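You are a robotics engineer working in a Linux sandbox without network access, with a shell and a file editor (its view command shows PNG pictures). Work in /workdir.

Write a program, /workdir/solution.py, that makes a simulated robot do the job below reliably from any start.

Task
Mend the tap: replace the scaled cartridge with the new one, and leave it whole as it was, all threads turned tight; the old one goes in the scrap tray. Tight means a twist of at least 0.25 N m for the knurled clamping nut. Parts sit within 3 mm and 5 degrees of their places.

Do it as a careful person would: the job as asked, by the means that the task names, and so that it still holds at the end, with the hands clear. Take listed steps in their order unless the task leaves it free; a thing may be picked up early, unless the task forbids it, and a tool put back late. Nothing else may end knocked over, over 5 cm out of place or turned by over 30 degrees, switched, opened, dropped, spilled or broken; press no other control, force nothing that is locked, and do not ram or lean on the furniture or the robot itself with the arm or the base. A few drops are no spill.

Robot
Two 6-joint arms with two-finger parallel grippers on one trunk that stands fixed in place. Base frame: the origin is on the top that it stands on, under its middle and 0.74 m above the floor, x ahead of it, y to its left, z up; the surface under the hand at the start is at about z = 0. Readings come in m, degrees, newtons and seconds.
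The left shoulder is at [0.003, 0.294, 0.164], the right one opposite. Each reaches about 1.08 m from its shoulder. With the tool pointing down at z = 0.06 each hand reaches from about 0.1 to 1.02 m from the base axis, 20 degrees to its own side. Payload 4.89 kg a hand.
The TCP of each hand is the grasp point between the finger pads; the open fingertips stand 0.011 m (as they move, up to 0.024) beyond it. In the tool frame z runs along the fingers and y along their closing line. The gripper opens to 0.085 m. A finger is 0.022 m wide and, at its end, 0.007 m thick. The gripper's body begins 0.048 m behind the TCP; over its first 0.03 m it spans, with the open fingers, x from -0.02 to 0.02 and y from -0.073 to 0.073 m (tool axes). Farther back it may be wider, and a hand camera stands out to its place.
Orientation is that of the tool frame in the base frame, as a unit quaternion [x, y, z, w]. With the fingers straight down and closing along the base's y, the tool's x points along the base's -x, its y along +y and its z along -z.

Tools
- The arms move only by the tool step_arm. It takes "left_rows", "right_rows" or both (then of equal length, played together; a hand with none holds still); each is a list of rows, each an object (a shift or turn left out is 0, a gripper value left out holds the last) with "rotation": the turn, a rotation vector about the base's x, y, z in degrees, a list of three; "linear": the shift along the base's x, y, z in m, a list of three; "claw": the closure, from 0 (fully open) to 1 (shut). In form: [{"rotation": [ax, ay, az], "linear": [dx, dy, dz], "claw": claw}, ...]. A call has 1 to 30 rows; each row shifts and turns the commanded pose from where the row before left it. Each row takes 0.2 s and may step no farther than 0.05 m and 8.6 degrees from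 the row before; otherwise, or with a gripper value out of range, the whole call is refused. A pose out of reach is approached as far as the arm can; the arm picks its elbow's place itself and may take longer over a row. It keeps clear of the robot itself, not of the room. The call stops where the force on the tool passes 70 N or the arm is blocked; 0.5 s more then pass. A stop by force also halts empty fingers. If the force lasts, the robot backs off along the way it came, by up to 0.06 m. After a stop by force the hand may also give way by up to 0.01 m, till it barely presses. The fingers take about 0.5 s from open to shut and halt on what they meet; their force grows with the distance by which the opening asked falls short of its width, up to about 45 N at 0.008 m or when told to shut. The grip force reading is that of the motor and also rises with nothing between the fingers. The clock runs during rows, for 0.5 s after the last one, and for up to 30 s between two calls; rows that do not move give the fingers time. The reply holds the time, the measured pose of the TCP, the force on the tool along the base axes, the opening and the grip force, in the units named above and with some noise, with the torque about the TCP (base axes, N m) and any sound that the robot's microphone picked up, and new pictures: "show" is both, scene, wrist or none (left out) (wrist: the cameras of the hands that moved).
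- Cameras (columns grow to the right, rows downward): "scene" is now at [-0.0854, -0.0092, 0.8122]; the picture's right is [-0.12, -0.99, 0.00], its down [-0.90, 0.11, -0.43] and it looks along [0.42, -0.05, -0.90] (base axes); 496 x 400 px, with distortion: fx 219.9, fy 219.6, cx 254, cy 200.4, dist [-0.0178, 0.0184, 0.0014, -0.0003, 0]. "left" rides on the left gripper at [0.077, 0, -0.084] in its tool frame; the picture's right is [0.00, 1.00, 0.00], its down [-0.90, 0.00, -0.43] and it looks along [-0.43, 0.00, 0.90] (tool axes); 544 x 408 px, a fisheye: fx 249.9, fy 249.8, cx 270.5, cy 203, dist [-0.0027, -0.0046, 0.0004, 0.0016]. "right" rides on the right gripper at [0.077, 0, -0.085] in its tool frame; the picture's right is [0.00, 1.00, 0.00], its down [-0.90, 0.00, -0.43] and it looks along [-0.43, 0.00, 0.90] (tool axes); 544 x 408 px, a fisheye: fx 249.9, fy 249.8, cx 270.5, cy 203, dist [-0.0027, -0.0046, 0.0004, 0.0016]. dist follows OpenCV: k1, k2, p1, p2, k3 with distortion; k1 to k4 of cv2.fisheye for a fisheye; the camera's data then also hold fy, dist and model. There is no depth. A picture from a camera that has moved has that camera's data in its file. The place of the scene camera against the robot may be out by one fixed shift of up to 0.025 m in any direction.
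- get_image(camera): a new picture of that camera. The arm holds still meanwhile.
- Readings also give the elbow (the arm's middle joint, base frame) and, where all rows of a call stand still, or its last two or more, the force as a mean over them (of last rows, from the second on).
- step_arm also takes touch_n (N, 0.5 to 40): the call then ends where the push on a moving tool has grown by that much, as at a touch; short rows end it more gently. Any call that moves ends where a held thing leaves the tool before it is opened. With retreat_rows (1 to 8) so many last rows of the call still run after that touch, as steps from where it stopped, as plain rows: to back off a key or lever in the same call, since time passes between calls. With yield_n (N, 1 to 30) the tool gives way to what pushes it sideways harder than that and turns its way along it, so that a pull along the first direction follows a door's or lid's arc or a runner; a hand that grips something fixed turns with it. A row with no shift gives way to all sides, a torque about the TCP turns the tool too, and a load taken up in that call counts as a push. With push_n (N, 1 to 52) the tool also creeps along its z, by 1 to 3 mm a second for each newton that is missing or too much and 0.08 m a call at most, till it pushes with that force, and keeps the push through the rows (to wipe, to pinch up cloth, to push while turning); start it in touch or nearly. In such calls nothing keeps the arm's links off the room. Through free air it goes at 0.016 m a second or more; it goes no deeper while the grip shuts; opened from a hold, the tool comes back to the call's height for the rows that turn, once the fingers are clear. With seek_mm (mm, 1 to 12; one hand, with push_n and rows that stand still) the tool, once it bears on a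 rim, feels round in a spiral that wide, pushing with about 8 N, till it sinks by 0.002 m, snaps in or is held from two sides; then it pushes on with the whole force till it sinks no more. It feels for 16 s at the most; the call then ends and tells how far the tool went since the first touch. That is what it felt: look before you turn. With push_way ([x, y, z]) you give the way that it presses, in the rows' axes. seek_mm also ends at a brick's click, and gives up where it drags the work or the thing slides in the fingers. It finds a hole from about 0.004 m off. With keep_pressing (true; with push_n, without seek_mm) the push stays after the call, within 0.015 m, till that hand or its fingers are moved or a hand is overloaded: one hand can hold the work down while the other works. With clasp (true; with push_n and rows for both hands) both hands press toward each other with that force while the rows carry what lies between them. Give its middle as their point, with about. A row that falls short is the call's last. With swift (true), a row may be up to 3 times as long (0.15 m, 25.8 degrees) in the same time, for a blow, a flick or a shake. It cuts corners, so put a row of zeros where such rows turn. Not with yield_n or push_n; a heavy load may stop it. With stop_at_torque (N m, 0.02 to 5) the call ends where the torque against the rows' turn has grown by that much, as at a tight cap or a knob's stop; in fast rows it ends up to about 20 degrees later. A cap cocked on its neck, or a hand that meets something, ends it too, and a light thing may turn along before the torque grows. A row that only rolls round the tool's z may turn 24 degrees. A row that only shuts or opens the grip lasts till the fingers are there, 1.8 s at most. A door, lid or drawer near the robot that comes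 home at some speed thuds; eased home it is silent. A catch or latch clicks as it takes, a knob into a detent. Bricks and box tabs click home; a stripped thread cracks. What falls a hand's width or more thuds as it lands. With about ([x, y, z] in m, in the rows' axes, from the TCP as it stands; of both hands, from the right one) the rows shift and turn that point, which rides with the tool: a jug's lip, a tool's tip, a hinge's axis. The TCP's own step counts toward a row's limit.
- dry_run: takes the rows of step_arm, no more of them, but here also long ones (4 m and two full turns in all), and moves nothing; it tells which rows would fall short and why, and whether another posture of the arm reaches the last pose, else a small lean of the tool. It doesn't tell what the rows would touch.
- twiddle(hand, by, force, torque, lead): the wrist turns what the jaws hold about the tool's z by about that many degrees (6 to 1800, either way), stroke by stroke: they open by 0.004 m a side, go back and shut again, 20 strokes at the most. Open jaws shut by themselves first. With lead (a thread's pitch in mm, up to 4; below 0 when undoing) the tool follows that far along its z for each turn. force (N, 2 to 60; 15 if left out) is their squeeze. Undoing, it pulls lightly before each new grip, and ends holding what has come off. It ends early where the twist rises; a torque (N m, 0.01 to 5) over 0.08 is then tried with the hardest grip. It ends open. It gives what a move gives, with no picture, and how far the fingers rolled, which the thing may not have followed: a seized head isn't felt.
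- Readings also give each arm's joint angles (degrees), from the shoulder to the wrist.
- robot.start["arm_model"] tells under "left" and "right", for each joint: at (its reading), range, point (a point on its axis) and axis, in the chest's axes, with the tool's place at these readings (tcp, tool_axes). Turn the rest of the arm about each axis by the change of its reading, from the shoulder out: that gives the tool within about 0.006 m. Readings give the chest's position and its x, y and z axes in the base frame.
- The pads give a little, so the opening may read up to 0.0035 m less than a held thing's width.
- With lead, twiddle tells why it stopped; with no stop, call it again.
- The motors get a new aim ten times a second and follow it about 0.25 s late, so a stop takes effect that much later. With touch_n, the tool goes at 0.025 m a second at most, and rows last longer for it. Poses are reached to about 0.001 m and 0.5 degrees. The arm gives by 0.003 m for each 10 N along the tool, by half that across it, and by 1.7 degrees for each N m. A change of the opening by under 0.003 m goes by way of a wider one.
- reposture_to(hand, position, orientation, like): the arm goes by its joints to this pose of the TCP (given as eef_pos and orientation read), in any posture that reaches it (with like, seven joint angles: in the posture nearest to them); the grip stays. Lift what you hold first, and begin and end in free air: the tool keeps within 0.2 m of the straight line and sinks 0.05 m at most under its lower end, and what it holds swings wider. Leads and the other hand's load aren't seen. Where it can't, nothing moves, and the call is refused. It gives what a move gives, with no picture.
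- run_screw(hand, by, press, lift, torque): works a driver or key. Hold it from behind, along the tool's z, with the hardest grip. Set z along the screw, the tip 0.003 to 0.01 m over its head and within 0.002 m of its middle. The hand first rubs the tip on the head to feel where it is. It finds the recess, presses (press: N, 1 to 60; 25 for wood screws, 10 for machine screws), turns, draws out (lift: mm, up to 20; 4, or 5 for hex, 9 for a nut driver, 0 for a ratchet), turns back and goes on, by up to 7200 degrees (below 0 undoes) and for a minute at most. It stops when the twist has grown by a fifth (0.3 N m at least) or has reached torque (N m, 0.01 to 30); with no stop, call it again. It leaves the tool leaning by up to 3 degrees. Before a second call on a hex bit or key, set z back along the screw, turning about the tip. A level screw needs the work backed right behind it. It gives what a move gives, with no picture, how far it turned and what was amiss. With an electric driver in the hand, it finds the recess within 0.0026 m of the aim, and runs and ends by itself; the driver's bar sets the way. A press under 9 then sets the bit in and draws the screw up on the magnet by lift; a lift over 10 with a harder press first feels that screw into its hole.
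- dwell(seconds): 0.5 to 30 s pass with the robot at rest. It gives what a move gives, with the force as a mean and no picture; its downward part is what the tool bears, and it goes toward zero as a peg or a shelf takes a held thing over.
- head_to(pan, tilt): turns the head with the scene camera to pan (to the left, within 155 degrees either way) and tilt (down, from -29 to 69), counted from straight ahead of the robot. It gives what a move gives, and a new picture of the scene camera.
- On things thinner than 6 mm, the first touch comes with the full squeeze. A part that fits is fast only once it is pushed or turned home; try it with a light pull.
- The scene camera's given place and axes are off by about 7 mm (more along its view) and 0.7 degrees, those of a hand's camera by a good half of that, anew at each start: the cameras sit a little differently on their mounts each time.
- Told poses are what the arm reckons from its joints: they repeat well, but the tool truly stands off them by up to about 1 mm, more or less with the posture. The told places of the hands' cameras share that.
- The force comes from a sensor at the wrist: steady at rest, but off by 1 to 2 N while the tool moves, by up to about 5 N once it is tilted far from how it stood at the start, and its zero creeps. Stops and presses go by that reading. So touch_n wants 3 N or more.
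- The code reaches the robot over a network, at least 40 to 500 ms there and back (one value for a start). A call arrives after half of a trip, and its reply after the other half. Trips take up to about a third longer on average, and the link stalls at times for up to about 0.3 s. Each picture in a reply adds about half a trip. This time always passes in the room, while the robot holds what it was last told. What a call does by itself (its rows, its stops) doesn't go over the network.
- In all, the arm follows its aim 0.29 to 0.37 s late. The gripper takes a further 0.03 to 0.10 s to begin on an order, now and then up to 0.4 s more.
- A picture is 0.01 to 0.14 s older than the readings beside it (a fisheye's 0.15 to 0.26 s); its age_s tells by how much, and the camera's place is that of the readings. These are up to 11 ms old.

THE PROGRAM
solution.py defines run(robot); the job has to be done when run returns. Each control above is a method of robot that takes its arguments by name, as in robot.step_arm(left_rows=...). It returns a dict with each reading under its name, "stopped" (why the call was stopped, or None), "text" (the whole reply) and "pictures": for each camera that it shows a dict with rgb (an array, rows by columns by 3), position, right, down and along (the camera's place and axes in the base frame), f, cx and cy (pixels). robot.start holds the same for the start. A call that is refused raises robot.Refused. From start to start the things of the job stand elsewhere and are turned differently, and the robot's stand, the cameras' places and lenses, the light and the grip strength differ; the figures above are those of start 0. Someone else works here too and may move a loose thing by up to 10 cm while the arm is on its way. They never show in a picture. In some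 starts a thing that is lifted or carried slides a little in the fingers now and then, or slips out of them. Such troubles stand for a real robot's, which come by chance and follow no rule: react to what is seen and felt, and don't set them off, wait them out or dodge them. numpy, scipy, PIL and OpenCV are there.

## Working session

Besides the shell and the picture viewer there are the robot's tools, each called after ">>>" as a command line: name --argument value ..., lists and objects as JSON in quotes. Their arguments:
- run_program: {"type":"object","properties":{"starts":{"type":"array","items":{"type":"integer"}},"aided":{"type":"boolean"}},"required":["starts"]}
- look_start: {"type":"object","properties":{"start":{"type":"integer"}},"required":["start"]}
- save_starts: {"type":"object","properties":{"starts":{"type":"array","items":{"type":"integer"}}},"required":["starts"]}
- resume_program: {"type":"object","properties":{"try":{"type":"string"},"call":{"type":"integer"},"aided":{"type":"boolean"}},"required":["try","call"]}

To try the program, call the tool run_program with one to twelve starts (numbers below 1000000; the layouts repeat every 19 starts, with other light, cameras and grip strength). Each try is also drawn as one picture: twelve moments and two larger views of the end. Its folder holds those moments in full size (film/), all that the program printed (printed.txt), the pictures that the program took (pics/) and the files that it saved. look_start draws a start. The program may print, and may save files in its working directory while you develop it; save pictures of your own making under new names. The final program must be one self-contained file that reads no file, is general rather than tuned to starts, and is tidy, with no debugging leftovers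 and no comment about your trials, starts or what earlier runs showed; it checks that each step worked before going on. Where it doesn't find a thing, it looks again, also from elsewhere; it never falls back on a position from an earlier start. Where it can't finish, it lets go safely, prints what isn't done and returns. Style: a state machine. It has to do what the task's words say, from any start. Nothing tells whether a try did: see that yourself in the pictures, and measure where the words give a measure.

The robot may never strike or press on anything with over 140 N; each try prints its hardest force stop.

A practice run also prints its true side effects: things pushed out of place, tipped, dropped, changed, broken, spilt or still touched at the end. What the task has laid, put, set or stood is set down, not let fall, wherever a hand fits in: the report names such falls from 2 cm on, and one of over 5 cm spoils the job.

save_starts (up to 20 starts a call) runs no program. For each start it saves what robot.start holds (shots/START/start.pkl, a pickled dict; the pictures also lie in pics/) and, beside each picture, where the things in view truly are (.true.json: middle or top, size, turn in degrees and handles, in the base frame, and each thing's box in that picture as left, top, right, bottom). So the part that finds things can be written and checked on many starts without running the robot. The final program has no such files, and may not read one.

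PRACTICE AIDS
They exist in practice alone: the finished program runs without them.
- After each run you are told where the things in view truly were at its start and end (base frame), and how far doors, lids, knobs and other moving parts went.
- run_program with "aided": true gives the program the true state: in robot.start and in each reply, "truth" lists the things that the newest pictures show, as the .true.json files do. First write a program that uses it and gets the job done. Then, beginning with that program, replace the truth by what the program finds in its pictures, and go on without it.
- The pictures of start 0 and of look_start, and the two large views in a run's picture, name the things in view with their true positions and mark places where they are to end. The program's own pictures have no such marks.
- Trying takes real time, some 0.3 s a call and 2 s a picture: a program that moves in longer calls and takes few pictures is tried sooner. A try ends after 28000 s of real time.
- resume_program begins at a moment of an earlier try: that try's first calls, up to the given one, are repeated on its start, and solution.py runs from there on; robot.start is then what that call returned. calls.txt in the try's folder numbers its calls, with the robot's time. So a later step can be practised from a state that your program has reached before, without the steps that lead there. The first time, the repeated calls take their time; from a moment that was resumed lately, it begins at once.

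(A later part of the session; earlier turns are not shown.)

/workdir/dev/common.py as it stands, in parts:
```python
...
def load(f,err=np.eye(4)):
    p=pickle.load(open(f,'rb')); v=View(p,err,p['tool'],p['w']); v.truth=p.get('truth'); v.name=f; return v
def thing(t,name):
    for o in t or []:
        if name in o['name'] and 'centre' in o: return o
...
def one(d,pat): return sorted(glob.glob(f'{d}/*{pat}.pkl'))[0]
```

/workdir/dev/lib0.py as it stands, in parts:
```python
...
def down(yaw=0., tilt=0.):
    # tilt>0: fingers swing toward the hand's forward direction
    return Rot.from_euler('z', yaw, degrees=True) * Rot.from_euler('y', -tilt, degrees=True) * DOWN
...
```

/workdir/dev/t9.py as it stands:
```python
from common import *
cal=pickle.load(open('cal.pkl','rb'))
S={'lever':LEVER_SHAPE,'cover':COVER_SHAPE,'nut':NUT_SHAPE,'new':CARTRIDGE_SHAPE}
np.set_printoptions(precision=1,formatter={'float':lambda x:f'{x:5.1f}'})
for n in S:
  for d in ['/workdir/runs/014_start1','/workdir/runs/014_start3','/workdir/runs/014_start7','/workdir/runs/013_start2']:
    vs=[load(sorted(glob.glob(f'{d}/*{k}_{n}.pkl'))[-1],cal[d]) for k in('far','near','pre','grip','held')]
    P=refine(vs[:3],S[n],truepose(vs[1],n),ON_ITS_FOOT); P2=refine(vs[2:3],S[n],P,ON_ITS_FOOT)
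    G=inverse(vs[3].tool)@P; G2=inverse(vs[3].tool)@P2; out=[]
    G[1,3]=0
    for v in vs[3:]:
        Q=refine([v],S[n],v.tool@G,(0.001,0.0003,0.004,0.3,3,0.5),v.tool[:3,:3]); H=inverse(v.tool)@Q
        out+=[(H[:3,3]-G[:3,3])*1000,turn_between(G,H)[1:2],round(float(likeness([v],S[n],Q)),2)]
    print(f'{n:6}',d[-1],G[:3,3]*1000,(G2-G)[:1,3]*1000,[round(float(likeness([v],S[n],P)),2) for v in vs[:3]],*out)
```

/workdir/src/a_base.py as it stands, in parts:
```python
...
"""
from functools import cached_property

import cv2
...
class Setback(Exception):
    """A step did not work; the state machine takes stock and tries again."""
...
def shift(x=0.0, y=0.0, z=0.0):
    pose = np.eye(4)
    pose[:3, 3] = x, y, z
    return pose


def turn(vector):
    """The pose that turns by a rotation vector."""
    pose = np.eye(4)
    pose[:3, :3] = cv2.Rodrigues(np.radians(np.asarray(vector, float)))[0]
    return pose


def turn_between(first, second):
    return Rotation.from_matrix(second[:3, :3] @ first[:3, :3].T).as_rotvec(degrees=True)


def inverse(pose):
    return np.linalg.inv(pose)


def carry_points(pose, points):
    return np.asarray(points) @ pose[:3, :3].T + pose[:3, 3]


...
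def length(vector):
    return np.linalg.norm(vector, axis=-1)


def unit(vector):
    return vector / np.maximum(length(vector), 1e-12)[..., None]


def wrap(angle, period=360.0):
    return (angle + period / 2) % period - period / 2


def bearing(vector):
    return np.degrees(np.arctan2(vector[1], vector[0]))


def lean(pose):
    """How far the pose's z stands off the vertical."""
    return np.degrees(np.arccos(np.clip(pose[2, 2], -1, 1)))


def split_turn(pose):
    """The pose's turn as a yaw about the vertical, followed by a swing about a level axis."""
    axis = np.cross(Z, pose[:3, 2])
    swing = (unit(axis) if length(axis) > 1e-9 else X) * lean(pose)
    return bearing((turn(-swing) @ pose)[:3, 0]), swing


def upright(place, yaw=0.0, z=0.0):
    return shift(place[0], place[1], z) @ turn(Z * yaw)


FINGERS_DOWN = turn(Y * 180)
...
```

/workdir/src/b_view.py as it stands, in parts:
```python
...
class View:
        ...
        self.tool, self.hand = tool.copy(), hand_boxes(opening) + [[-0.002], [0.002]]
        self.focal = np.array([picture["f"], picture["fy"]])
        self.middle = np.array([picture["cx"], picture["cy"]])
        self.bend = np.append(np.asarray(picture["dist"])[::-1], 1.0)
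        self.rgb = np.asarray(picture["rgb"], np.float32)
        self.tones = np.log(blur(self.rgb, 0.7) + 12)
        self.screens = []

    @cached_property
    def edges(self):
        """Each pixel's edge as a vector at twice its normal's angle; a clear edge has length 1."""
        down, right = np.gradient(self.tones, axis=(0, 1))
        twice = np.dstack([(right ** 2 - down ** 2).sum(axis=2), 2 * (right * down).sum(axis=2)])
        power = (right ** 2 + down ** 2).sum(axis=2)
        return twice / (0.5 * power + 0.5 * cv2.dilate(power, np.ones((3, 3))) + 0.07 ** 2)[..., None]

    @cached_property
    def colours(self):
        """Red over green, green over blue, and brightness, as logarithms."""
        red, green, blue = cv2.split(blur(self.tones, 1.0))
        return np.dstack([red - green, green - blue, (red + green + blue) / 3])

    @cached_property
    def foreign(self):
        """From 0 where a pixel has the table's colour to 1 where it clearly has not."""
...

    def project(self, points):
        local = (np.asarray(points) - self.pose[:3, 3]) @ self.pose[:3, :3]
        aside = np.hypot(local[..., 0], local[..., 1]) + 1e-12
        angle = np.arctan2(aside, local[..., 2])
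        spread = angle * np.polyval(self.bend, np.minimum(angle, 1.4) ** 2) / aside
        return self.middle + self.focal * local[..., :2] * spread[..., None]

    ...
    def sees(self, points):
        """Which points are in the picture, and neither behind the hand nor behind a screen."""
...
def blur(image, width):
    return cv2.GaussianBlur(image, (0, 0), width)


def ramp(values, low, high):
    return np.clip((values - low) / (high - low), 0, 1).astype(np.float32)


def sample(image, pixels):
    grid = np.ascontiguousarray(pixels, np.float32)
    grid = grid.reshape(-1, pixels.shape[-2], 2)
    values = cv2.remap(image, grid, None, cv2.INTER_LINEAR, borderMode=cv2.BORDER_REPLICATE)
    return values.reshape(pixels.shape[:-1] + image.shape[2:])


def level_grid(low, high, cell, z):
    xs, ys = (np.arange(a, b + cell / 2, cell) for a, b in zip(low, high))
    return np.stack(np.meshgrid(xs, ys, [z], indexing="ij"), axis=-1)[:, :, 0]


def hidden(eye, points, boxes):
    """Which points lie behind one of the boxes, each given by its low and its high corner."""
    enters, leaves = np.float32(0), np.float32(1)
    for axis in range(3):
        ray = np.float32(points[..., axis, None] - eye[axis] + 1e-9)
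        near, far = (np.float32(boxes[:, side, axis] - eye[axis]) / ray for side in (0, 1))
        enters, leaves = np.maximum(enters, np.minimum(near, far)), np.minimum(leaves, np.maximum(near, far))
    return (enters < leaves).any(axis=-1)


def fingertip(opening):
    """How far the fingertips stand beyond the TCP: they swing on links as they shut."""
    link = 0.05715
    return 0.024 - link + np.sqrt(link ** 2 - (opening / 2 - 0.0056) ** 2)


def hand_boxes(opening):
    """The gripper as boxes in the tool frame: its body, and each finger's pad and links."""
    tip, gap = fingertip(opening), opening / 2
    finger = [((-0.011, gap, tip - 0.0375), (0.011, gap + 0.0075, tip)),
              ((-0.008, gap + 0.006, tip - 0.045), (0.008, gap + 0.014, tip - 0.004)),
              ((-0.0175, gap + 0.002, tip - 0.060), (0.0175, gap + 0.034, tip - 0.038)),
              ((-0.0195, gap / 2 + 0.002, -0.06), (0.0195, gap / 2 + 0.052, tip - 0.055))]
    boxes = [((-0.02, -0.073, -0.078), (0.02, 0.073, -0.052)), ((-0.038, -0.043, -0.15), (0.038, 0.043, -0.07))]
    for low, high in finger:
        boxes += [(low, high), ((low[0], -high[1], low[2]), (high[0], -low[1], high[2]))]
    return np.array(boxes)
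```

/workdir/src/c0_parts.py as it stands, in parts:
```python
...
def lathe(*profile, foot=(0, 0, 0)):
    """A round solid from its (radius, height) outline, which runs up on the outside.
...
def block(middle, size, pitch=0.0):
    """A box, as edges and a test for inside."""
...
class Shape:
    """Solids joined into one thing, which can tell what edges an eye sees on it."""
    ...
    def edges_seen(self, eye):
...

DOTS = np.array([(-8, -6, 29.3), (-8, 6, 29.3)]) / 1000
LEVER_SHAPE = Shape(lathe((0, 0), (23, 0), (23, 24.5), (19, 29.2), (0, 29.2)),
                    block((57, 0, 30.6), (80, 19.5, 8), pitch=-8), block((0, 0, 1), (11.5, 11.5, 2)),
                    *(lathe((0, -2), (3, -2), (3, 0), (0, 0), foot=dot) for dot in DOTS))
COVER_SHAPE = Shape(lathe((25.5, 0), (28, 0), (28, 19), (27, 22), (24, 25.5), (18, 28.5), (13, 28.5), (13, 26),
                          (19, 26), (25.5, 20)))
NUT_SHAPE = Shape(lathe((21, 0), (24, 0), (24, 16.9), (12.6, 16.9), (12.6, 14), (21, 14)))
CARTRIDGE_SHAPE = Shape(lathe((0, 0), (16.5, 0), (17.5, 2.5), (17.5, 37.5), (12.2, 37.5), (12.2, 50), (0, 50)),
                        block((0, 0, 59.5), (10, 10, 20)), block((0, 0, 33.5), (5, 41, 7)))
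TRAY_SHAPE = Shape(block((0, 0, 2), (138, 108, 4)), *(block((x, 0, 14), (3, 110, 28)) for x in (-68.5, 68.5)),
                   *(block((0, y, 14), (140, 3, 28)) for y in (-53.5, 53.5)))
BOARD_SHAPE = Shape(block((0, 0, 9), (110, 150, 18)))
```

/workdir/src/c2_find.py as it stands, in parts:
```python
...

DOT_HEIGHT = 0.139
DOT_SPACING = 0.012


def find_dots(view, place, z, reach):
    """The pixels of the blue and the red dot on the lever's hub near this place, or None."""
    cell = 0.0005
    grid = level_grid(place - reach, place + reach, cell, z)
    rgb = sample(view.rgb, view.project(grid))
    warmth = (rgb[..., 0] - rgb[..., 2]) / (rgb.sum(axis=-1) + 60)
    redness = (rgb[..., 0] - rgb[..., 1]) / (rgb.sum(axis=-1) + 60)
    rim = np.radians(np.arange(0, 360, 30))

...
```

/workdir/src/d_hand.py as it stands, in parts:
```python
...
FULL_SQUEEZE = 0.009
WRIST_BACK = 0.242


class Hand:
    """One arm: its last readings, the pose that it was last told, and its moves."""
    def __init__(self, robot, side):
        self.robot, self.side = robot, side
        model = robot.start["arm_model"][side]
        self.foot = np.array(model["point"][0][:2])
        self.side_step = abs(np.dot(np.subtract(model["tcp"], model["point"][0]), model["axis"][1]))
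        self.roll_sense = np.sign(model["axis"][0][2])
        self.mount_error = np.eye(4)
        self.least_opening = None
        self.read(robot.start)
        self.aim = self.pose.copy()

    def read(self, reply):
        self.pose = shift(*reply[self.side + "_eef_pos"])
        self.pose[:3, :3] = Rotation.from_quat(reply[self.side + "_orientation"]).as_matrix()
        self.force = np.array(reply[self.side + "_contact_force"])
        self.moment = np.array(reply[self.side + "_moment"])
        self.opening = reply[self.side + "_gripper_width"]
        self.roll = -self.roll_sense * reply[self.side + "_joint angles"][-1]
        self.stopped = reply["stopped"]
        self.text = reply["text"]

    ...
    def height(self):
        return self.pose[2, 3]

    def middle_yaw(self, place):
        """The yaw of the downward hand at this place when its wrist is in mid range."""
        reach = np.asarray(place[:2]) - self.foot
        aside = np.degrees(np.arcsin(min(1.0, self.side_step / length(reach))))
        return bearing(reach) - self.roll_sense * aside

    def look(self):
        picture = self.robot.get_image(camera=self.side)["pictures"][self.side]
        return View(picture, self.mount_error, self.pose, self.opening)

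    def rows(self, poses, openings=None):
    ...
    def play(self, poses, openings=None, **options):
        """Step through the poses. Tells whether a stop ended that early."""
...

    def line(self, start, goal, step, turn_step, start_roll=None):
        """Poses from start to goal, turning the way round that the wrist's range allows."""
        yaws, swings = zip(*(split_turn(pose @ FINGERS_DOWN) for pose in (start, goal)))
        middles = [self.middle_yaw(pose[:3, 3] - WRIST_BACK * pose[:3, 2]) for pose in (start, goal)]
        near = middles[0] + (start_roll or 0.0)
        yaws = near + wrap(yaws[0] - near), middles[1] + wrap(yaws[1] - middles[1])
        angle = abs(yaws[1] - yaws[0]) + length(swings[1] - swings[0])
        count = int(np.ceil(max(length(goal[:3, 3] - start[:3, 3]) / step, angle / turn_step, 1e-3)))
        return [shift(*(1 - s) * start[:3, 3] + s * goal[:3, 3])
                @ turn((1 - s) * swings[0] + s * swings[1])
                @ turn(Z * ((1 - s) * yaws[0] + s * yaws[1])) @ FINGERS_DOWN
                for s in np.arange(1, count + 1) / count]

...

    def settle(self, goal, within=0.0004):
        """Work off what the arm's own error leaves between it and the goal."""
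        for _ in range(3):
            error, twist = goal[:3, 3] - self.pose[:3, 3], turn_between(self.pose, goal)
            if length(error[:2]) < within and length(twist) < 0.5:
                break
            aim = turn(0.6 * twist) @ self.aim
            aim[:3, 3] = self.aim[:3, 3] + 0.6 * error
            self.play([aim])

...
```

View /workdir/v1.png

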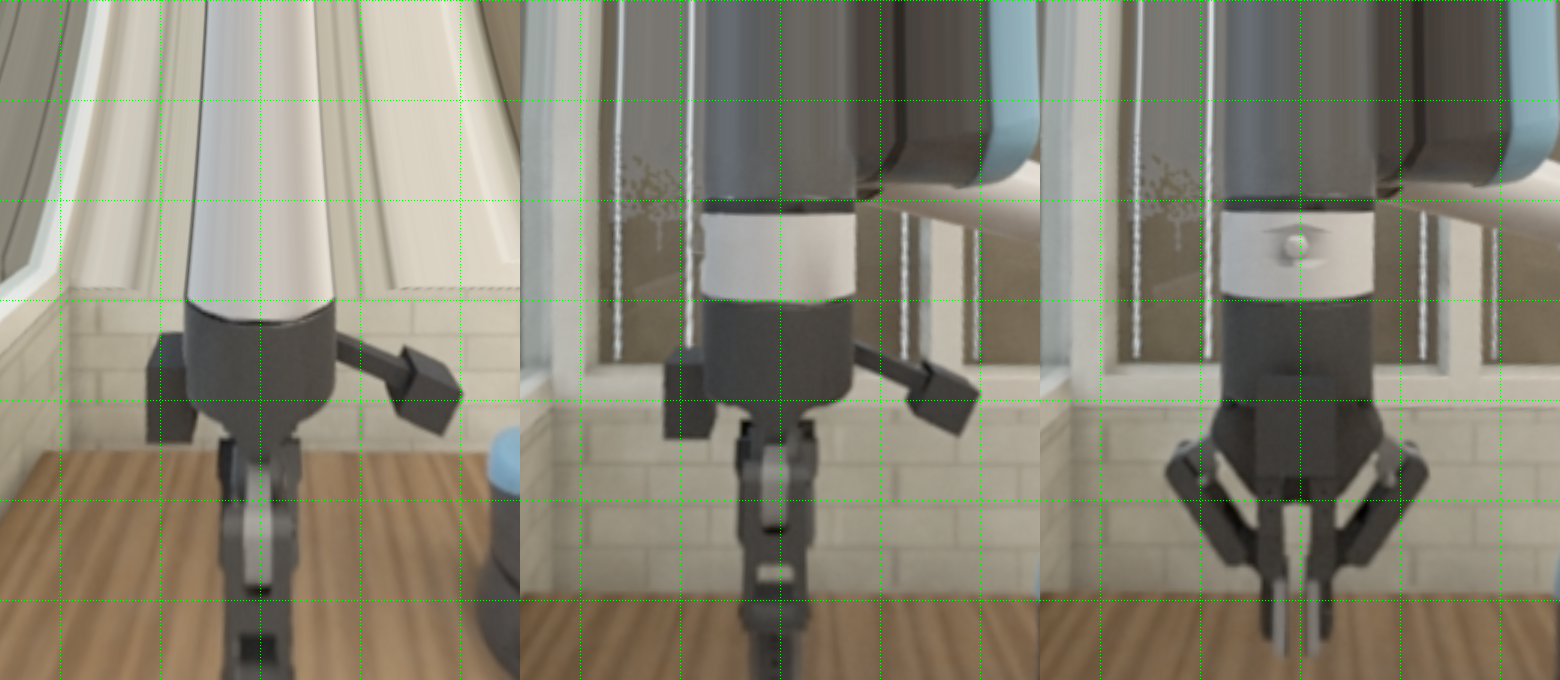

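```bash
cd /workdir
cat > src/c1_fit.py <<'E'


# ---------------------------------------------------------------- fitting a shape to pictures

def outline(view, shape, pose):
    """The shape's edge points that the view shows: in the part's frame, as pixels, and their normals."""
    shown = shape.edges_seen(carry_points(inverse(pose), view.pose[:3, 3]))
    shown = shown[view.sees(carry_points(pose, shape.points[shown]))]
    pixels, ahead = (view.project(carry_points(pose, shape.points[shown] + step * shape.ways[shown]))
                     for step in (0, 0.0005))
    return shape.points[shown], pixels, unit(ahead - pixels)[:, ::-1] * (1, -1)


def nearest_edges(view, pixels, normals, reach):
    """For each pixel, the way along its normal to the best edge within reach, and its worth."""
    steps = np.arange(-reach - 1, reach + 1.25, 0.5)
    along = normals[:, ::-1] * (1, -1)
    lines = pixels[:, None] + normals[:, None] * steps[:, None]
    colours = sum(sample(view.rgb, lines + aside * along[:, None]) for aside in (-1, 0, 1)) / 3
    slope = length(ndimage.gaussian_filter1d(colours, 1.2, axis=1, order=1, mode="nearest"))
    slope /= colours.mean(axis=(1, 2))[:, None] + 40
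    left, middle, right = slope[:, :-2], slope[:, 1:-1], slope[:, 2:]
    peaks = middle * ((middle >= left) & (middle > right))
    best = np.argmax(np.sqrt(peaks) * np.exp(-(steps[1:-1] / reach) ** 2), axis=1)[:, None]
    left, middle, right, peak = (np.take_along_axis(v, best, axis=1)[:, 0] for v in (left, middle, right, peaks))
    fraction = np.clip((right - left) / (2 * (2 * middle - left - right) + 1e-9), -1, 1)
    return steps[1:-1][best[:, 0]] + 0.5 * fraction, peak ** 2 / (peak ** 2 + 0.025 ** 2)


def adjust(sights, count):
    """The change, a vector of about unit size, for which sights(change) lie best on the pictures' edges.

    A sight is a view, a shape and the shape's pose.
    """
    change = np.zeros(count)
    for reach in (5, 4, 3, 2.5, 2, 2):
        slopes, misses, worths = [np.zeros((0, count))], [[]], [[]]
        nudged = [sights(change + 1e-3 * axis) for axis in np.eye(count)]
        for sight, *others in zip(sights(change), *nudged):
            points, pixels, normals = outline(*sight)
            if len(points):
                moves = [view.project(carry_points(pose, points)) - pixels for view, _, pose in others]
                slopes.append((moves * normals).sum(axis=2).T / 1e-3)
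                miss, worth = nearest_edges(sight[0], pixels, normals, reach)
                misses.append(miss)
                worths.append(worth)
        slope, miss, worth = map(np.concatenate, (slopes, misses, worths))
        step = np.zeros(count)
        for _ in range(5):
            weighted = slope.T * worth / (1 + ((miss - slope @ step) / (0.3 * reach)) ** 2)
            step = np.linalg.solve(weighted @ slope + np.eye(count), weighted @ miss - change)
        change += step
    return change


ANY_WAY = (0.01, 0.01, 0.01, 20, 20, 20)
ON_THE_LEVEL = (0.01, 0.01, 0, 0, 0, 20)


def refine(views, shape, guess, freedom, axes=np.eye(3)):
    """Draw the pose onto the pictures' edges; freedom is how far it may shift and turn in these axes."""
    pivot = shift(*carry_points(guess, shape.middle))
    pivot[:3, :3] = axes

    def moved(change):
        return pivot @ shift_and_turn(change * freedom) @ inverse(pivot) @ guess

    return moved(adjust(lambda change: [(view, shape, moved(change)) for view in views], 6))


def agreement(edges, pixels, normals):
    """How well the picture's edges at these pixels run across these normals, summed over the pixels."""
    twice = np.column_stack([normals[:, 0] ** 2 - normals[:, 1] ** 2, 2 * normals[:, 0] * normals[:, 1]])
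    return sample(edges, pixels).reshape(pixels.shape[:-2] + (-1,)) @ np.float32(twice.ravel())


def likeness(views, shape, pose):
    """From about 0 where the pictures show no such shape in this pose, to 1."""
    outlines = [(view.edges, *outline(view, shape, pose)[1:]) for view in views]
    count = sum(len(pixels) for _, pixels, _ in outlines)
    return sum(agreement(*seen) for seen in outlines if len(seen[1])) / (count + 20 * len(views))


def search(views, shape, seeds, shifts, keep):
    """Try each seed pose with each shift. Gives the best few poses, one for a seed."""
    place = carry_points(seeds[0], shape.middle)
    soft = [blur(view.edges, 0.002 * view.focal[0] / length(place - view.pose[:3, 3])) for view in views]
    tried = []
    for seed in seeds:
        total, count = np.zeros(len(shifts)), 20 * len(views)
        for view, edges in zip(views, soft):
            points, pixels, normals = (values[::2] for values in outline(view, shape, seed))
            if len(points):
                points = carry_points(seed, points)
                slopes = [(view.project(points + 0.01 * axis) - view.project(points - 0.01 * axis)) / 0.02
                          for axis in (X, Y, Z)]
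                moves = np.tensordot(np.float32(shifts), np.float32(slopes), 1)
                total += agreement(edges, np.float32(pixels) + moves, normals)
                count += len(points)
        tried.append((total.max() / count, shift(*shifts[total.argmax()]) @ seed))
    return [pose for _, pose in sorted(tried, key=lambda one: -one[0])[:keep]]


def fits(views, shape, seeds, shifts, freedom, keep=10, axes=np.eye(3)):
    """The likeness and the refined pose for each of the best seeds, the likest first."""
    poses = [refine(views, shape, pose, freedom, axes) for pose in search(views, shape, seeds, shifts, keep)]
    return sorted(((likeness(views, shape, pose), pose) for pose in poses), key=lambda one: -one[0])


def disc(reach, heights=(0.0,), cell=0.003):
    """Shifts that fill a level disc, at each height."""
    shifts = np.concatenate([level_grid((-reach, -reach), (reach, reach), cell, z) for z in heights]).reshape(-1, 3)
    return shifts[length(shifts[:, :2]) <= reach + 1e-6]
E
python3 - <<'E'
s=open('src/a_base.py').read()
s=s.replace('''def turn_between(''','''def shift_and_turn(change):
    return shift(*change[:3]) @ turn(change[3:])


def turn_between(''')
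s=s.replace("from functools import cached_property\n","from collections import namedtuple\nfrom enum import Enum\nfrom functools import cached_property, lru_cache\nfrom itertools import product\n")
s+='''

def slant(tool):
    """How far the fingers point off straight down."""
    return 180 - lean(tool)
'''
open('src/a_base.py','w').write(s)

s=open('src/b_view.py').read()
s=s.replace('''    def project(self, points):''','''    @cached_property
    def tints(self):
        """How much each pixel looks blue, red, brass or grey, from 0 to 1."""
        reddish, yellowish, _ = cv2.split(self.colours)
        blue, red = ramp(-yellowish, 0.12, 0.27), ramp(reddish - yellowish, 0.25, 0.4)
        brass = ramp(yellowish - reddish, 0.25, 0.45)
        return {"blue": blue, "red": red, "brass": brass, "grey": self.foreign * (1 - red) * (1 - brass)}

    def project(self, points):''')
s=s.replace('''    boxes = [((-0.02, -0.073, -0.078), (0.02, 0.073, -0.052)), ((-0.038, -0.043, -0.15), (0.038, 0.043, -0.07))]''',
'''    boxes = [((-0.02, -0.07, -0.078), (0.02, 0.07, -0.052)), ((-0.038, -0.04, -0.2), (0.038, 0.04, -0.09)),
             ((-0.058, -0.02, -0.13), (-0.035, 0.02, -0.08))]''')
s=s.replace('''def hidden(eye''','''def from_above(views, images, grid):
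    """What each view's image holds at the grid's points; masked where the view doesn't show them."""
    return np.ma.array([sample(image, view.project(grid)) for view, image in zip(views, images)],
                       mask=[~view.sees(grid) for view in views])


def hidden(eye''')
open('src/b_view.py','w').write(s)

s=open('src/c2_find.py').read()
s=s.replace('''DOT_HEIGHT = 0.139
DOT_SPACING = 0.012

''','''LEVER_SEAT = 0.1105
DOT_HEIGHT = LEVER_SEAT + DOTS[0, 2]
DOT_SPACING = length(DOTS[1] - DOTS[0])
MOUNT_PLAY = np.array([0.004, 0.004, 0.008, 0.5, 0.5, 0.5])

''').replace("def find_dots(view, place, z, reach):","def find_dots(view, place, reach):").replace("cell, z)","cell, DOT_HEIGHT)")
s+='''

def fit_tap(views, dots, place):
    """The tap's pose and the error of the camera's mount: roughly by the dots, then by the edges."""
    def tap_and_mount(values):
        return upright(place + 0.01 * values[:2], 10 * values[2], 0.001 * values[3]), shift_and_turn(values[4:10] * MOUNT_PLAY)

    def dot_misses(values):
        tap, mount = tap_and_mount(values)
        misses = [view.project(carry_points(view.seeming(mount) @ tap @ shift(z=LEVER_SEAT), DOTS)) - pixels
                  for view, pixels in zip(views, dots)]
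        return np.append(np.ravel(misses) / 0.3, values[3:])

    rough = min((least_squares(dot_misses, np.eye(10)[2] * yaw / 10, loss="soft_l1", f_scale=3) for yaw in (0, 120, 240)),
                key=lambda result: result.cost).x

    def sights(change):
        tap, mount = tap_and_mount(rough + change)
        return [(view, shape, view.seeming(mount) @ tap @ shift(z=z))
                for view in views for shape, z in ((LEVER_SHAPE, LEVER_SEAT), (BOARD_SHAPE, 0))]

    return tap_and_mount(rough + adjust(sights, 10))
'''
open('src/c2_find.py','w').write(s)
s=open('src/b_view.py').read()
s=s.replace('''    def project(self, points):''','''    def seeming(self, mount_error):
        """How things would seem to be moved in this view if the camera's mount had that error."""
        return self.pose @ inverse(self.told @ mount_error)

    def project(self, points):''')
open('src/b_view.py','w').write(s)
E
cd dev && cp cal.pkl cal_old.pkl && cat > t2.py <<'E'
from common import *
cal={}; old=pickle.load(open('cal_old.pkl','rb'))
for d in sorted(glob.glob('/workdir/runs/015_*'))+['/workdir/runs/014_start%d'%i for i in (1,3,7)]+['/workdir/runs/013_start2']:
    vs=[load(f) for f in sorted(glob.glob(d+'/*cal.pkl'))]
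    c=np.array(thing(vs[0].truth,'cover')['centre'][:2]); t0=time.time()
    px=[find_dots(v,c,0.035) for v in vs]
    T,M=fit_tap(vs,px,c+0.01)
    for v in vs: v.pose=v.told@M
    print(d[-7:],(M[:3,3]*1000).round(1),turn_between(np.eye(4),M).round(2),((M-old[d])[:3,3]*1000).round(1),((T[:3,3]-[*c,0])*1000).round(1),round(split_turn(T)[0],2),round(likeness(vs,LEVER_SHAPE,T@shift(z=LEVER_SEAT)),2),round(time.time()-t0,1))
    cal[d]=M
pickle.dump(cal,open('/workdir/dev/cal.pkl','wb'))
E
python3 t2.py; sed -i 's/ON_ITS_FOOT/ON_THE_LEVEL/g' t*.py; python3 t9.py
```

```text
_start1 [-1.7 -6.  -4.6] [-0.56  0.31 -0.04] [ 0.7 -1.3 -4.3] [-0.1  1.1  0.1] 0.55 0.35 0.5
start10 [ 4.4  0.9 -2.1] [-0.23  0.14  0.46] [-0.7 -0.8 -1.1] [-0.4 -0.4 -1.6] 0.08 0.38 0.5
start12 [-1.2 -4.7 -1.5] [-0.58  0.18 -0.49] [-1.4  0.5  1.2] [ 0.3 -0.2 -0.4] -0.11 0.4 0.5
start13 [ 3.2 -1.6 -6.3] [-0.1   0.11 -0.7 ] [-2.8  2.9  5.5] [-0.3  0.3  1. ] 0.5 0.36 0.5
start16 [ -1.8  -6.1 -12.9] [-0.37  0.29 -0.02] [-0.7 -1.9 -3.2] [ 0.5  0.  -1.3] -0.24 0.37 0.5
start17 [-3.1 -3.3  0.5] [-0.75 -0.07 -0.01] [ 0.2 -0.4 -1. ] [ 0.4  0.8 -1.3] 0.12 0.4 0.5
_start2 [ 4.8 -0.6  7.7] [-0.35  0.21  0.08] [-0.6 -1.2 -1.4] [ 0.9  0.4 -0.6] 0.22 0.38 0.5
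_start3 [-0.  -3.7 -5.6] [-0.81  0.29  0.09] [-0.9 -0.6 -1.7] [ 0.5  0.5 -0.3] 0.06 0.37 0.5
_start5 [-1.8 -1.5 -6.6] [-0.42  0.24 -0.29] [-1.2 -0.1  1. ] [-0.7 -0.7 -1.4] 0.22 0.38 0.5
_start7 [-2.6  0.1 -4.2] [-0.28  0.22 -0.26] [-0.1 -0.4 -3. ] [-0.6 -0.1 -0.4] 0.55 0.39 0.5
_start8 [-4.3  0.1 -3.3] [-0.33  0.41 -0.32] [-0.2  0.4 -1.1] [-0.5  0.1 -0. ] 0.34 0.42 0.5
_start9 [  2.8  -2.7 -11.8] [-0.19 -0.22  0.19] [ 0.7 -1.2 -4.9] [ 0.3  0.3 -0.2] -0.28 0.4 0.5
_start1 [-0.4 -6.5 -2.4] [-0.4  -0.1   0.76] [ 1.4 -1.5 -3.3] [-0.2  0.9 -1.5] -0.5 0.37 0.5
_start3 [-0.3 -3.8 -5.2] [-0.81  0.39  0.13] [ 1.  -2.9 -6.2] [ 0.5  0.5 -0.7] -0.13 0.38 0.5
_start7 [-1.5 -0.  -4.2] [-0.28 -0.05  0.82] [ 0.1 -1.  -2.5] [-0.6 -0.1 -0.2] -0.54 0.41 0.5
_start2 [ 4.7 -0.3  7.9] [-0.28  0.27  0.48] [ 0.5 -0.1 -1. ] [ 0.9  0.5 -0.6] -0.25 0.4 0.5
lever  1 [ 37.2   0.0  29.9] [  0.9] [0.36, 0.36, 0.42] [  0.6   0.6  -1.2] [ -0.7] 0.5 [  0.7   1.0  -1.0] [ -0.9] 0.49
lever  3 [ 36.7   0.0  29.6] [  0.3] [0.29, 0.44, 0.54] [  0.5   0.5  -2.6] [ -0.9] 0.54 [ -0.2   0.2  -2.1] [ -1.1] 0.47
lever  7 [ 37.9   0.0  30.2] [  0.5] [0.51, 0.38, 0.53] [  0.7   0.0  -2.3] [ -0.8] 0.46 [  0.5   0.2  -1.5] [ -0.5] 0.42
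lever  2 [ 36.2   0.0  29.5] [  0.8] [0.39, 0.42, 0.38] [  0.8   0.1  -2.2] [ -0.7] 0.48 [  1.2  -0.0  -1.9] [ -0.6] 0.47
cover  1 [ -0.2   0.0  20.7] [  1.4] [0.37, 0.41, 0.34] [  2.8   0.8  -2.9] [ -1.1] 0.39 [  2.6   0.5  -3.0] [ -1.6] 0.36
cover  3 [ -1.2   0.0  21.9] [ -0.2] [0.44, 0.36, 0.37] [  2.6   0.2  -2.5] [  0.2] 0.43 [  3.0   0.3  -4.3] [ -1.6] 0.4
cover  7 [  0.4   0.0  21.1] [  0.2] [0.4, 0.43, 0.47] [  2.2  -0.2  -2.9] [ -0.1] 0.43 [  2.1  -0.3  -4.3] [ -2.0] 0.43
cover  2 [ -0.0   0.0  20.8] [ -0.5] [0.46, 0.38, 0.36] [  2.1  -0.1  -2.6] [  0.1] 0.39 [  2.1  -0.0  -3.8] [ -1.7] 0.43
nut    1 [  0.1   0.0  22.6] [  0.1] [0.56, 0.62, 0.56] [  2.2  -0.3  -2.3] [  1.6] 0.55 [  2.5  -0.4  -2.9] [  1.7] 0.52
nut    3 [  0.3   0.0  22.9] [ -0.5] [0.58, 0.59, 0.58] [  1.4  -0.4  -2.4] [ -1.9] 0.56 [  2.0  -0.3  -2.4] [ -2.0] 0.55
nut    7 [ -0.7   0.0  22.2] [ -0.3] [0.64, 0.63, 0.63] [  0.8   0.1  -2.1] [  0.3] 0.56 [  2.1   0.2  -3.1] [  1.1] 0.57
nut    2 [  2.0   0.0  22.0] [ -0.3] [0.51, 0.6, 0.55] [  1.5   0.1  -2.7] [ -1.5] 0.5 [  1.7  -0.1  -2.8] [ -1.2] 0.5
new    1 [ -0.3   0.0  75.6] [  0.0] [0.42, 0.47, 0.48] [ -0.5  -0.4   0.3] [ -1.0] 0.46 [ -0.1   0.5   0.2] [ -0.6] 0.45
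new    3 [  0.8   0.0  75.0] [  0.4] [0.42, 0.45, 0.49] [ -0.4  -0.7  -0.3] [ -1.2] 0.46 [  0.2  -0.4   0.1] [ -0.2] 0.4
new    7 [  0.2   0.0  74.8] [  0.2] [0.43, 0.41, 0.41] [ -1.7   0.0  -0.5] [ -3.2] 0.39 [  0.1   0.4   1.4] [  0.1] 0.38
new    2 [  0.1   0.0  75.2] [  0.3] [0.44, 0.47, 0.47] [ -0.2  -0.6  -1.1] [ -1.2] 0.46 [  0.0   0.5  -1.1] [ -0.7] 0.45
```

```bash
cd /workdir
python3 - <<'E'
s=open('src/c0_parts.py').read()
a=s.index('DOTS = ')
s=s[:a]+'''DOTS = np.array([(-8, -6, 29.3), (-8, 6, 29.3)]) / 1000
LEVER_SHAPE = Shape(lathe((0, 0), (23.1, 0), (23.1, 24.7), (19, 29.3), (0, 29.3)),
                    block((57, 0, 30.6), (80, 19.5, 8), pitch=-8), block((0, 0, 1), (11.5, 11.5, 2)),
                    *(lathe((0, -2), (3, -2), (3, 0), (0, 0), foot=dot) for dot in DOTS))
COVER_SHAPE = Shape(lathe((25.5, 0), (28.2, 0), (28.2, 19), (27.3, 22), (24.3, 25.5), (18, 28.5), (13.2, 28.5),
                          (13.2, 26), (19, 26), (25.5, 20)))
NUT_SHAPE = Shape(lathe((21, 0), (24.3, 0), (24.3, 17.1), (12.7, 17.1), (12.7, 14), (21, 14)))
CARTRIDGE_SHAPE = Shape(lathe((0, 0), (16.5, 0), (17.5, 2.5), (17.5, 37.5), (12.2, 37.5), (12.2, 50), (0, 50)),
                        block((0, 0, 59.5), (10, 10, 20)), block((0, 0, 33.5), (5, 41, 7)))
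BOARD_SHAPE = Shape(block((0, 0, 9), (110, 150, 18)))

# The space that things take up, as boxes with rounded corners: x from, to; y from, to; z from, to; radius.
LEVER_BULK = np.array([(-23, 23, -23, 23, 0, 29, 23), (20, 97, -10, 10, 22, 40, 0)]) / 1000
COVER_BULK = np.array([(-28, 28, -28, 28, 0, 28, 28)]) / 1000
NUT_BULK = np.array([(-24, 24, -24, 24, 0, 17, 24)]) / 1000
CARTRIDGE_BULK = np.array([(-18, 18, -20, 20, 0, 38, 18), (-12, 12, -12, 12, 38, 50, 12), (-6, 6, -6, 6, 50, 70, 4)]) / 1000
TAP_BULK = np.array([(-55, 55, -75, 75, 0, 18, 0), (-11, 11, -97, 97, 0, 9, 0), (-28, 28, -28, 28, 18, 80, 28),
                     (-21, 21, -21, 21, 80, 93, 21), (20, 153, -11, 11, 42, 77, 10)]) / 1000
TRAY_BULK = np.array([(-70, 70, -55, 55, 0, 4, 0), (-71, -65, -55, 55, 0, 28, 0), (65, 71, -55, 55, 0, 28, 0),
                      (-70, 70, -56, -50, 0, 28, 0), (-70, 70, 50, 56, 0, 28, 0)]) / 1000
BOARD_TOP, TRAY_FLOOR, TRAY_RIM = TAP_BULK[0, 5], TRAY_BULK[0, 5], TRAY_BULK[1, 5]


def distance_to(bulk, pose, points):
    """How far each point is from the thing; below 0 inside it."""
    local = carry_points(inverse(pose), points)[..., None, :]
    beyond = np.maximum(bulk[:, 0:6:2] - local, local - bulk[:, 1:6:2])
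    aside = beyond[..., :2] + bulk[:, 6:]
    level = length(np.maximum(aside, 0)) + np.minimum(aside.max(axis=-1), 0) - bulk[:, 6]
    return np.maximum(level, beyond[..., 2]).min(axis=-1)
'''
open('src/c0_parts.py','w').write(s)
E
cat > src/c3_kit.py <<'E'


# ---------------------------------------------------------------- the parts: how they lie and how they are held

Grip = namedtuple("Grip", "tool point width cost")


def grip(point, width, depth, pitch=0.0, facing=np.eye(4), cost=0.0):
    """The fingers shut on this point of a part, with their tips that deep beyond it."""
    tool = shift(*point) @ facing @ turn(Y * pitch) @ FINGERS_DOWN @ shift(z=depth - fingertip(width))
    return Grip(tool, np.array(point), width, cost + 0.003 / depth)


def slanted_grips(points, width, facings=(np.eye(4),), most=180):
    return [grip(point, width, depth, pitch, facing)
            for point, depth, pitch, facing in product(points, (0.005, 0.011), range(-most, most + 1, 15), facings)]


class Where(Enum):
    ON_TAP = "is still to come off the tap"
    LOOSE = "is not in its place"
    LOST = "could not be found"
    DONE = "is in its place"


class Part:
    """A part of the tap: what it is like, and what is known of it now.

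    work_grips hold it for the work at the tap, other grips for standing it up. rests are the attitudes
    in which it may be let go on the table, each with its cost; from those below PASSING_REST it ends upright.
    """

    PASSING_REST = 6
    tint, period, flips = "grey", 15, (0, 180)
    rests = [(0, np.eye(4)), (1, turn(Y * 15)), (1, turn(Y * -15)), (6, turn(Y * 90)), (6, turn(Y * -90)), (14, turn(Y * 180))]
    attitudes = [turn(Z * yaw) @ turn(Y * tilt) for tilt in (20, 40, 65, 90, 115, 140, 160)
                 for yaw in np.linspace(0, 360, int(25 * np.sin(np.radians(tilt))), endpoint=False)]

    def __init__(self, name, where=Where.ON_TAP, tint=None):
        self.name, self.where, self.tint = name, where, tint or self.tint
        self.pose = self.last_place = None
        self.setbacks = 0

    def lowest(self, pose):
        return carry_points(pose, self.shape.points)[:, 2].min()

    def resting(self, attitude, place, z=0.0):
        """The pose in this attitude with the thick of the part over the place and its lowest point at z."""
        thick = carry_points(attitude, 0.016 * Z)
        return shift(place[0] - thick[0], place[1] - thick[1], z - self.lowest(attitude)) @ attitude

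    def alike(self, pose):
        """The poses that are the same as this one to the fingers."""
        if 1 < lean(pose) < 179:
            pose = shift(*pose[:3, 3]) @ turn(Z * bearing(pose[:3, 2])) @ turn(Y * lean(pose))
            return [pose @ turn(Z * spin) for spin in range(0, 360, 15)]
        return [pose @ turn(Z * spin) for spin in range(0, 360, self.period)]


class Lever(Part):
    shape, bulk, seat, period, flips = LEVER_SHAPE, LEVER_BULK, LEVER_SEAT, 360, (0,)
    handle = [(0.037, 0, 0.028), (0.06, 0, 0.031)]
    work_grips = [grip(handle[0], 0.0195, 0.022), grip(handle[0], 0.0195, 0.022, facing=turn(Z * 180), cost=1)]
    grips = (slanted_grips([(0.039, 0, 0.024), (0.039, 0, 0.028), (0.06, 0, 0.027)], 0.0195, (np.eye(4), turn(Z * 180)))
             + slanted_grips(handle, 0.008, [turn(Y * -8) @ turn(X * 90) @ turn(Z * spin) for spin in (0, 180)]))
    rests = [(0, np.eye(4)), (1, turn(X * 20)), (1, turn(X * -20)), (2, turn(X * 35)), (2, turn(X * -35)),
             (1.5, turn(Y * -25)), (3, turn(Y * -40)), (5, turn(Y * -50)),
             (14, turn(X * 90)), (14, turn(X * -90)), (14, turn(Y * 6) @ turn(X * 180))]
    attitudes = [turn(Z * yaw) @ turn(Y * pitch) @ turn(X * roll) for yaw, pitch, roll
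                 in product(range(0, 360, 10), (-14, 0, 14), (0, 30, -30, 90, -90, 150, -150, 180))]

    def alike(self, pose):
        return [pose]


class Cover(Part):
    shape, bulk, seat = COVER_SHAPE, COVER_BULK, 0.0802
    work_grips = [grip((0, 0, 0.0135), 0.0563, 0.0115)]
    grips = slanted_grips([(0, 0, 0.007), (0, 0, 0.014)], 0.0563)


class Nut(Part):
    shape, bulk, seat, tint = NUT_SHAPE, NUT_BULK, 0.082, "brass"
    work_grips = [grip((0, 0, 0.0135), 0.049, 0.0115)]
    grips = slanted_grips([(0, 0, 0.0035), (0, 0, 0.0085), (0, 0, 0.0135)], 0.049)


class Cartridge(Part):
    shape, bulk, seat, period, flips = CARTRIDGE_SHAPE, CARTRIDGE_BULK, 0.058, 180, (0,)
    work_grips = [grip((0, 0, 0.063), 0.0101, 0.0115, facing=turn(Z * spin)) for spin in (0, 90)]
    grips = [grip((0, 0, 0.063), 0.0115, 0.011 - abs(pitch) / 8000, pitch) for pitch in range(-60, 61, 15)]
    rests = [(0, np.eye(4)), (1, turn(Y * 15)), (1, turn(Y * -15)), (14, turn(Y * 90)), (14, turn(Y * -90))]
E
python3 - <<'E'
s=open('/workdir/src/d_hand.py').read()
s=s.replace('''WRIST_BACK = 0.242
''','''WRIST_BACK = 0.242
WRIST_LINK = 0.1
WRIST_RADIUS = 0.05
''')
s=s.replace('''        self.roll = -self.roll_sense * reply[self.side + "_joint angles"][-1]
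''','')
s=s.replace('''        self.side_step = abs(np.dot(np.subtract(model["tcp"], model["point"][0]), model["axis"][1]))
        self.roll_sense = np.sign(model["axis"][0][2])
''','''        across = np.array(model["axis"][1]) * np.sign(model["axis"][1][1])
        self.side_step = np.subtract(model["tcp"], model["point"][0]) @ across
''')
a=s.index('    def middle_yaw'); b=s.index('    def look')
s=s[:a]+'''    def heading(self, place):
        """The way that the arm points when the wrist is over this place."""
        reach = np.asarray(place[:2]) - self.foot
        return bearing(reach) - np.degrees(np.arcsin(np.clip(self.side_step / length(reach), -1, 1)))

    def wrist(self, tool):
        """For a tool pose: the middles of the wrist's housings, and the angle of its last joint."""
        middle = tool[:3, 3] - WRIST_BACK * tool[:3, 2]
        across = turn(Z * self.heading(middle))[:3, 1]
        link = unit(np.cross(tool[:3, 2], across))
        inner = middle - WRIST_LINK * link
        housings = [middle, middle + 0.02 * link, inner, inner - self.side_step / 2 * across, inner - self.side_step * across]
        return np.array(housings), bearing(-link @ tool[:3, :2])

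    def may_reach(self, tool):
        """A quick guess, which spares dry runs."""
        housings, roll = self.wrist(tool)
        twisted = abs(unit(housings[2] - housings[4]) @ tool[:3, 2]) > 0.88
        return abs(roll) < 168 and not twisted and 0.24 < length(housings[0, :2] - self.foot) < 0.86

    def can_follow(self, poses):
        some = poses[::-1][::len(poses) // 30 + 1][::-1]
        try:
            return "fall short" not in self.robot.dry_run(**self.rows(some))["text"]
        except self.robot.Refused:
            return False

'''+s[b:]
s=s.replace('''    def look(self):
''','''    def look(self):
        """A picture, after a rest that lets the arm and the camera catch up."""
        self.play([self.aim])
''')
a=s.index('    def line('); b=s.index('    def settle')
s=s[:a]+'''    def line(self, start, goal, step, turn_step):
        """Poses from start to goal, turning the way round that the wrist's range allows."""
        yaws, swings = [], []
        for pose in (start, goal):
            housings, roll = self.wrist(pose)
            near = self.heading(housings[0]) + roll
            yaw, swing = split_turn(pose @ FINGERS_DOWN)
            yaws.append(near + wrap(yaw - near))
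            swings.append(swing)
        angle = abs(yaws[1] - yaws[0]) + length(swings[1] - swings[0])
        count = int(np.ceil(max(length(goal[:3, 3] - start[:3, 3]) / step, angle / turn_step, 1e-3)))
        return [shift(*(1 - s) * start[:3, 3] + s * goal[:3, 3])
                @ turn((1 - s) * swings[0] + s * swings[1])
                @ turn(Z * ((1 - s) * yaws[0] + s * yaws[1])) @ FINGERS_DOWN
                for s in np.arange(1, count + 1) / count]

    def path(self, goals, step, turn_step):
        """Poses along straight lines through the goals, with a short rest at each corner."""
        legs = [self.line(start, goal, step, turn_step) + [goal] for start, goal in zip([self.aim, *goals], goals)]
        return sum(legs, [])[:-1]

    def move(self, *goals, step=0.035, opening=None):
        """Go through free air."""
        empty = self.least_opening is None
        poses = self.path(goals, step, 18.0 if empty else 8.0)
        openings = None if opening is None else [opening] * len(poses)
        if self.play(poses, openings, **({"swift": True} if empty else {})):
            raise Setback("the arm was stopped on its way")

'''+s[b:]
open('/workdir/src/d_hand.py','w').write(s)
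E
grep -h -B1 -A9 "grip cover" runs/014_start1/log.txt | tail -12 | cut -c1-120;  grep -h -A9 "grip lever" runs/014_start3/log.txt | tail -9 | cut -c1-120; grep -h -A4 -E "grip (new|nut)" runs/014_start3/log.txt | tail -10 | cut -c1-120; python3 -c "
import pickle; m=pickle.load(open('shots/3/start.pkl','rb'))['arm_model']['left']; print(m['axis'][:2],m['point'][0],m['tcp'])"
```

```text
--
 tight t254.7 p[285.  -99.7 102. ] y-78 s[-0.3  0.1] f[ 2.2  0.9 -0.2] mz0.47 w48.8
grip cover t272.2 p[ 408.8 -351.2   20.7] y0 s[ 0.1 -0.2] f[-0.3 -0.1  0.5] mz0.0 w56.6
over t275.8 p[285.5 -99.8 176.7] y2 s[-0.1 -0.1] f[ 0.2 -0.3 -0.4] mz-0.01 w56.6
on t283.2 p[285.1 -99.8 101.1] y0 s[0.  0.2] f[-1.4 -0.3 -0.5] mz-0.03 w56.6 heard: snap STOP
on t284.5 p[285.1 -99.8 101.1] y0 s[0.  0.2] f[-0.5 -0.4  0.7] mz-0.01 w56.6 STOP
push t285.9 p[285.2 -99.8 101.1] y0 s[0.  0.2] f[-1.2 -1.1  5.6] mz0.04 w56.6
push t287.2 p[285.2 -99.8 101. ] y-0 s[0.1 0.2] f[-2.  -2.   8.4] mz0.02 w56.6
push t288.6 p[285.2 -99.8 100.9] y-0 s[0.1 0.2] f[-3.5 -3.3 14.2] mz0.01 w56.6
    cover ([0.285, -0.1, 0.094], -90.0, 0, [0.08, 0.109])
ease t290.2 p[285.2 -99.8 100.9] y-0 s[0.1 0.2] f[-0.6 -0.7  2.8] mz0.01 w56.6
pull t291.6 p[285.2 -99.8 100.9] y-0 s[0.  0.2] f[ 0.1 -0.2  0. ] mz-0.01 w56.6
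over t291.0 p[ 321.4 -100.8  185. ] y1 s[-0.1 -0. ] f[-0.3  0.  -0.7] mz-0.02 w19.6
on t297.0 p[321.6 -99.9 153.7] y-0 s[-0.  -0.1] f[-0.8  0.5 -1.1] mz-0.02 w19.6 STOP
on t299.5 p[321.3 -99.9 139.9] y-0 s[ 0.2 -0. ] f[-3.8 -1.  -0.4] mz-0.01 w19.6 heard: snap STOP
push t300.8 p[321.3 -99.9 139.9] y-0 s[ 0.2 -0. ] f[-6.1 -1.7  4.4] mz-0.01 w19.6
push t302.1 p[321.3 -99.9 139.9] y-0 s[ 0.2 -0. ] f[-6.2 -1.8  7. ] mz-0.01 w19.6
push t303.5 p[321.3 -99.9 139.9] y-0 s[ 0.2 -0. ] f[-7.9 -2.7 12.6] mz-0.01 w19.6
    lever ([0.322, -0.1, 0.13], -90.0, 0, [0.11, 0.151])
ease t305.0 p[321.3 -99.9 139.9] y-0 s[ 0.2 -0. ] f[-5.9 -1.6  4.7] mz-0.01 w19.6
pull t306.4 p[321.3 -99.9 139.9] y-0 s[ 0.2 -0. ] f[-5.5 -0.9  1.9] mz0.0 w19.6
over t158.7 p[ 285.4 -100.2  199.4] y90 s[-0.2 -0.1] f[-0.5  0.3 -0.1] mz0.0 w10.0
on t166.4 p[285.3 -98.8 133.2] y90 s[-0.2  0.3] f[ 0.2 -0.1  1.3] mz0.0 w10.0 STOP
on t167.6 p[285.3 -98.8 133.2] y90 s[-0.2  0.3] f[0.  0.4 1.7] mz0.0 w10.0 STOP
push t169.0 p[285.3 -98.7 133.2] y90 s[-0.2  0.3] f[-1.3 -0.3  6.4] mz0.01 w10.0
--
grip nut t183.5 p[ 335.6 -279.9   22.9] y170 s[0. 0.] f[0.  0.1 1.7] mz-0.03 w49.6
over t186.4 p[ 285.  -100.   177.9] y180 s[-0.2 -0.2] f[-0.3  0.1 -0.6] mz-0.03 w49.6
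on t191.4 p[285.2 -99.9 109.6] y180 s[-0.1 -0.2] f[-0.6 -0.4  1.4] mz0.03 w49.6 STOP
on t192.7 p[285.2 -99.9 109.6] y180 s[-0.2 -0.2] f[-0.6  0.   1.5] mz0.01 w49.6 STOP
push t194.0 p[285.2 -99.9 109.6] y180 s[-0.2 -0.2] f[-1.1 -0.6  4. ] mz0.01 w49.6
[[0.0, 0.0, -1.0], [0.3749, 0.9271, 0.0]] [0.06, 0.42, 0.0] [0.4609, 0.1133, 0.2218]
```

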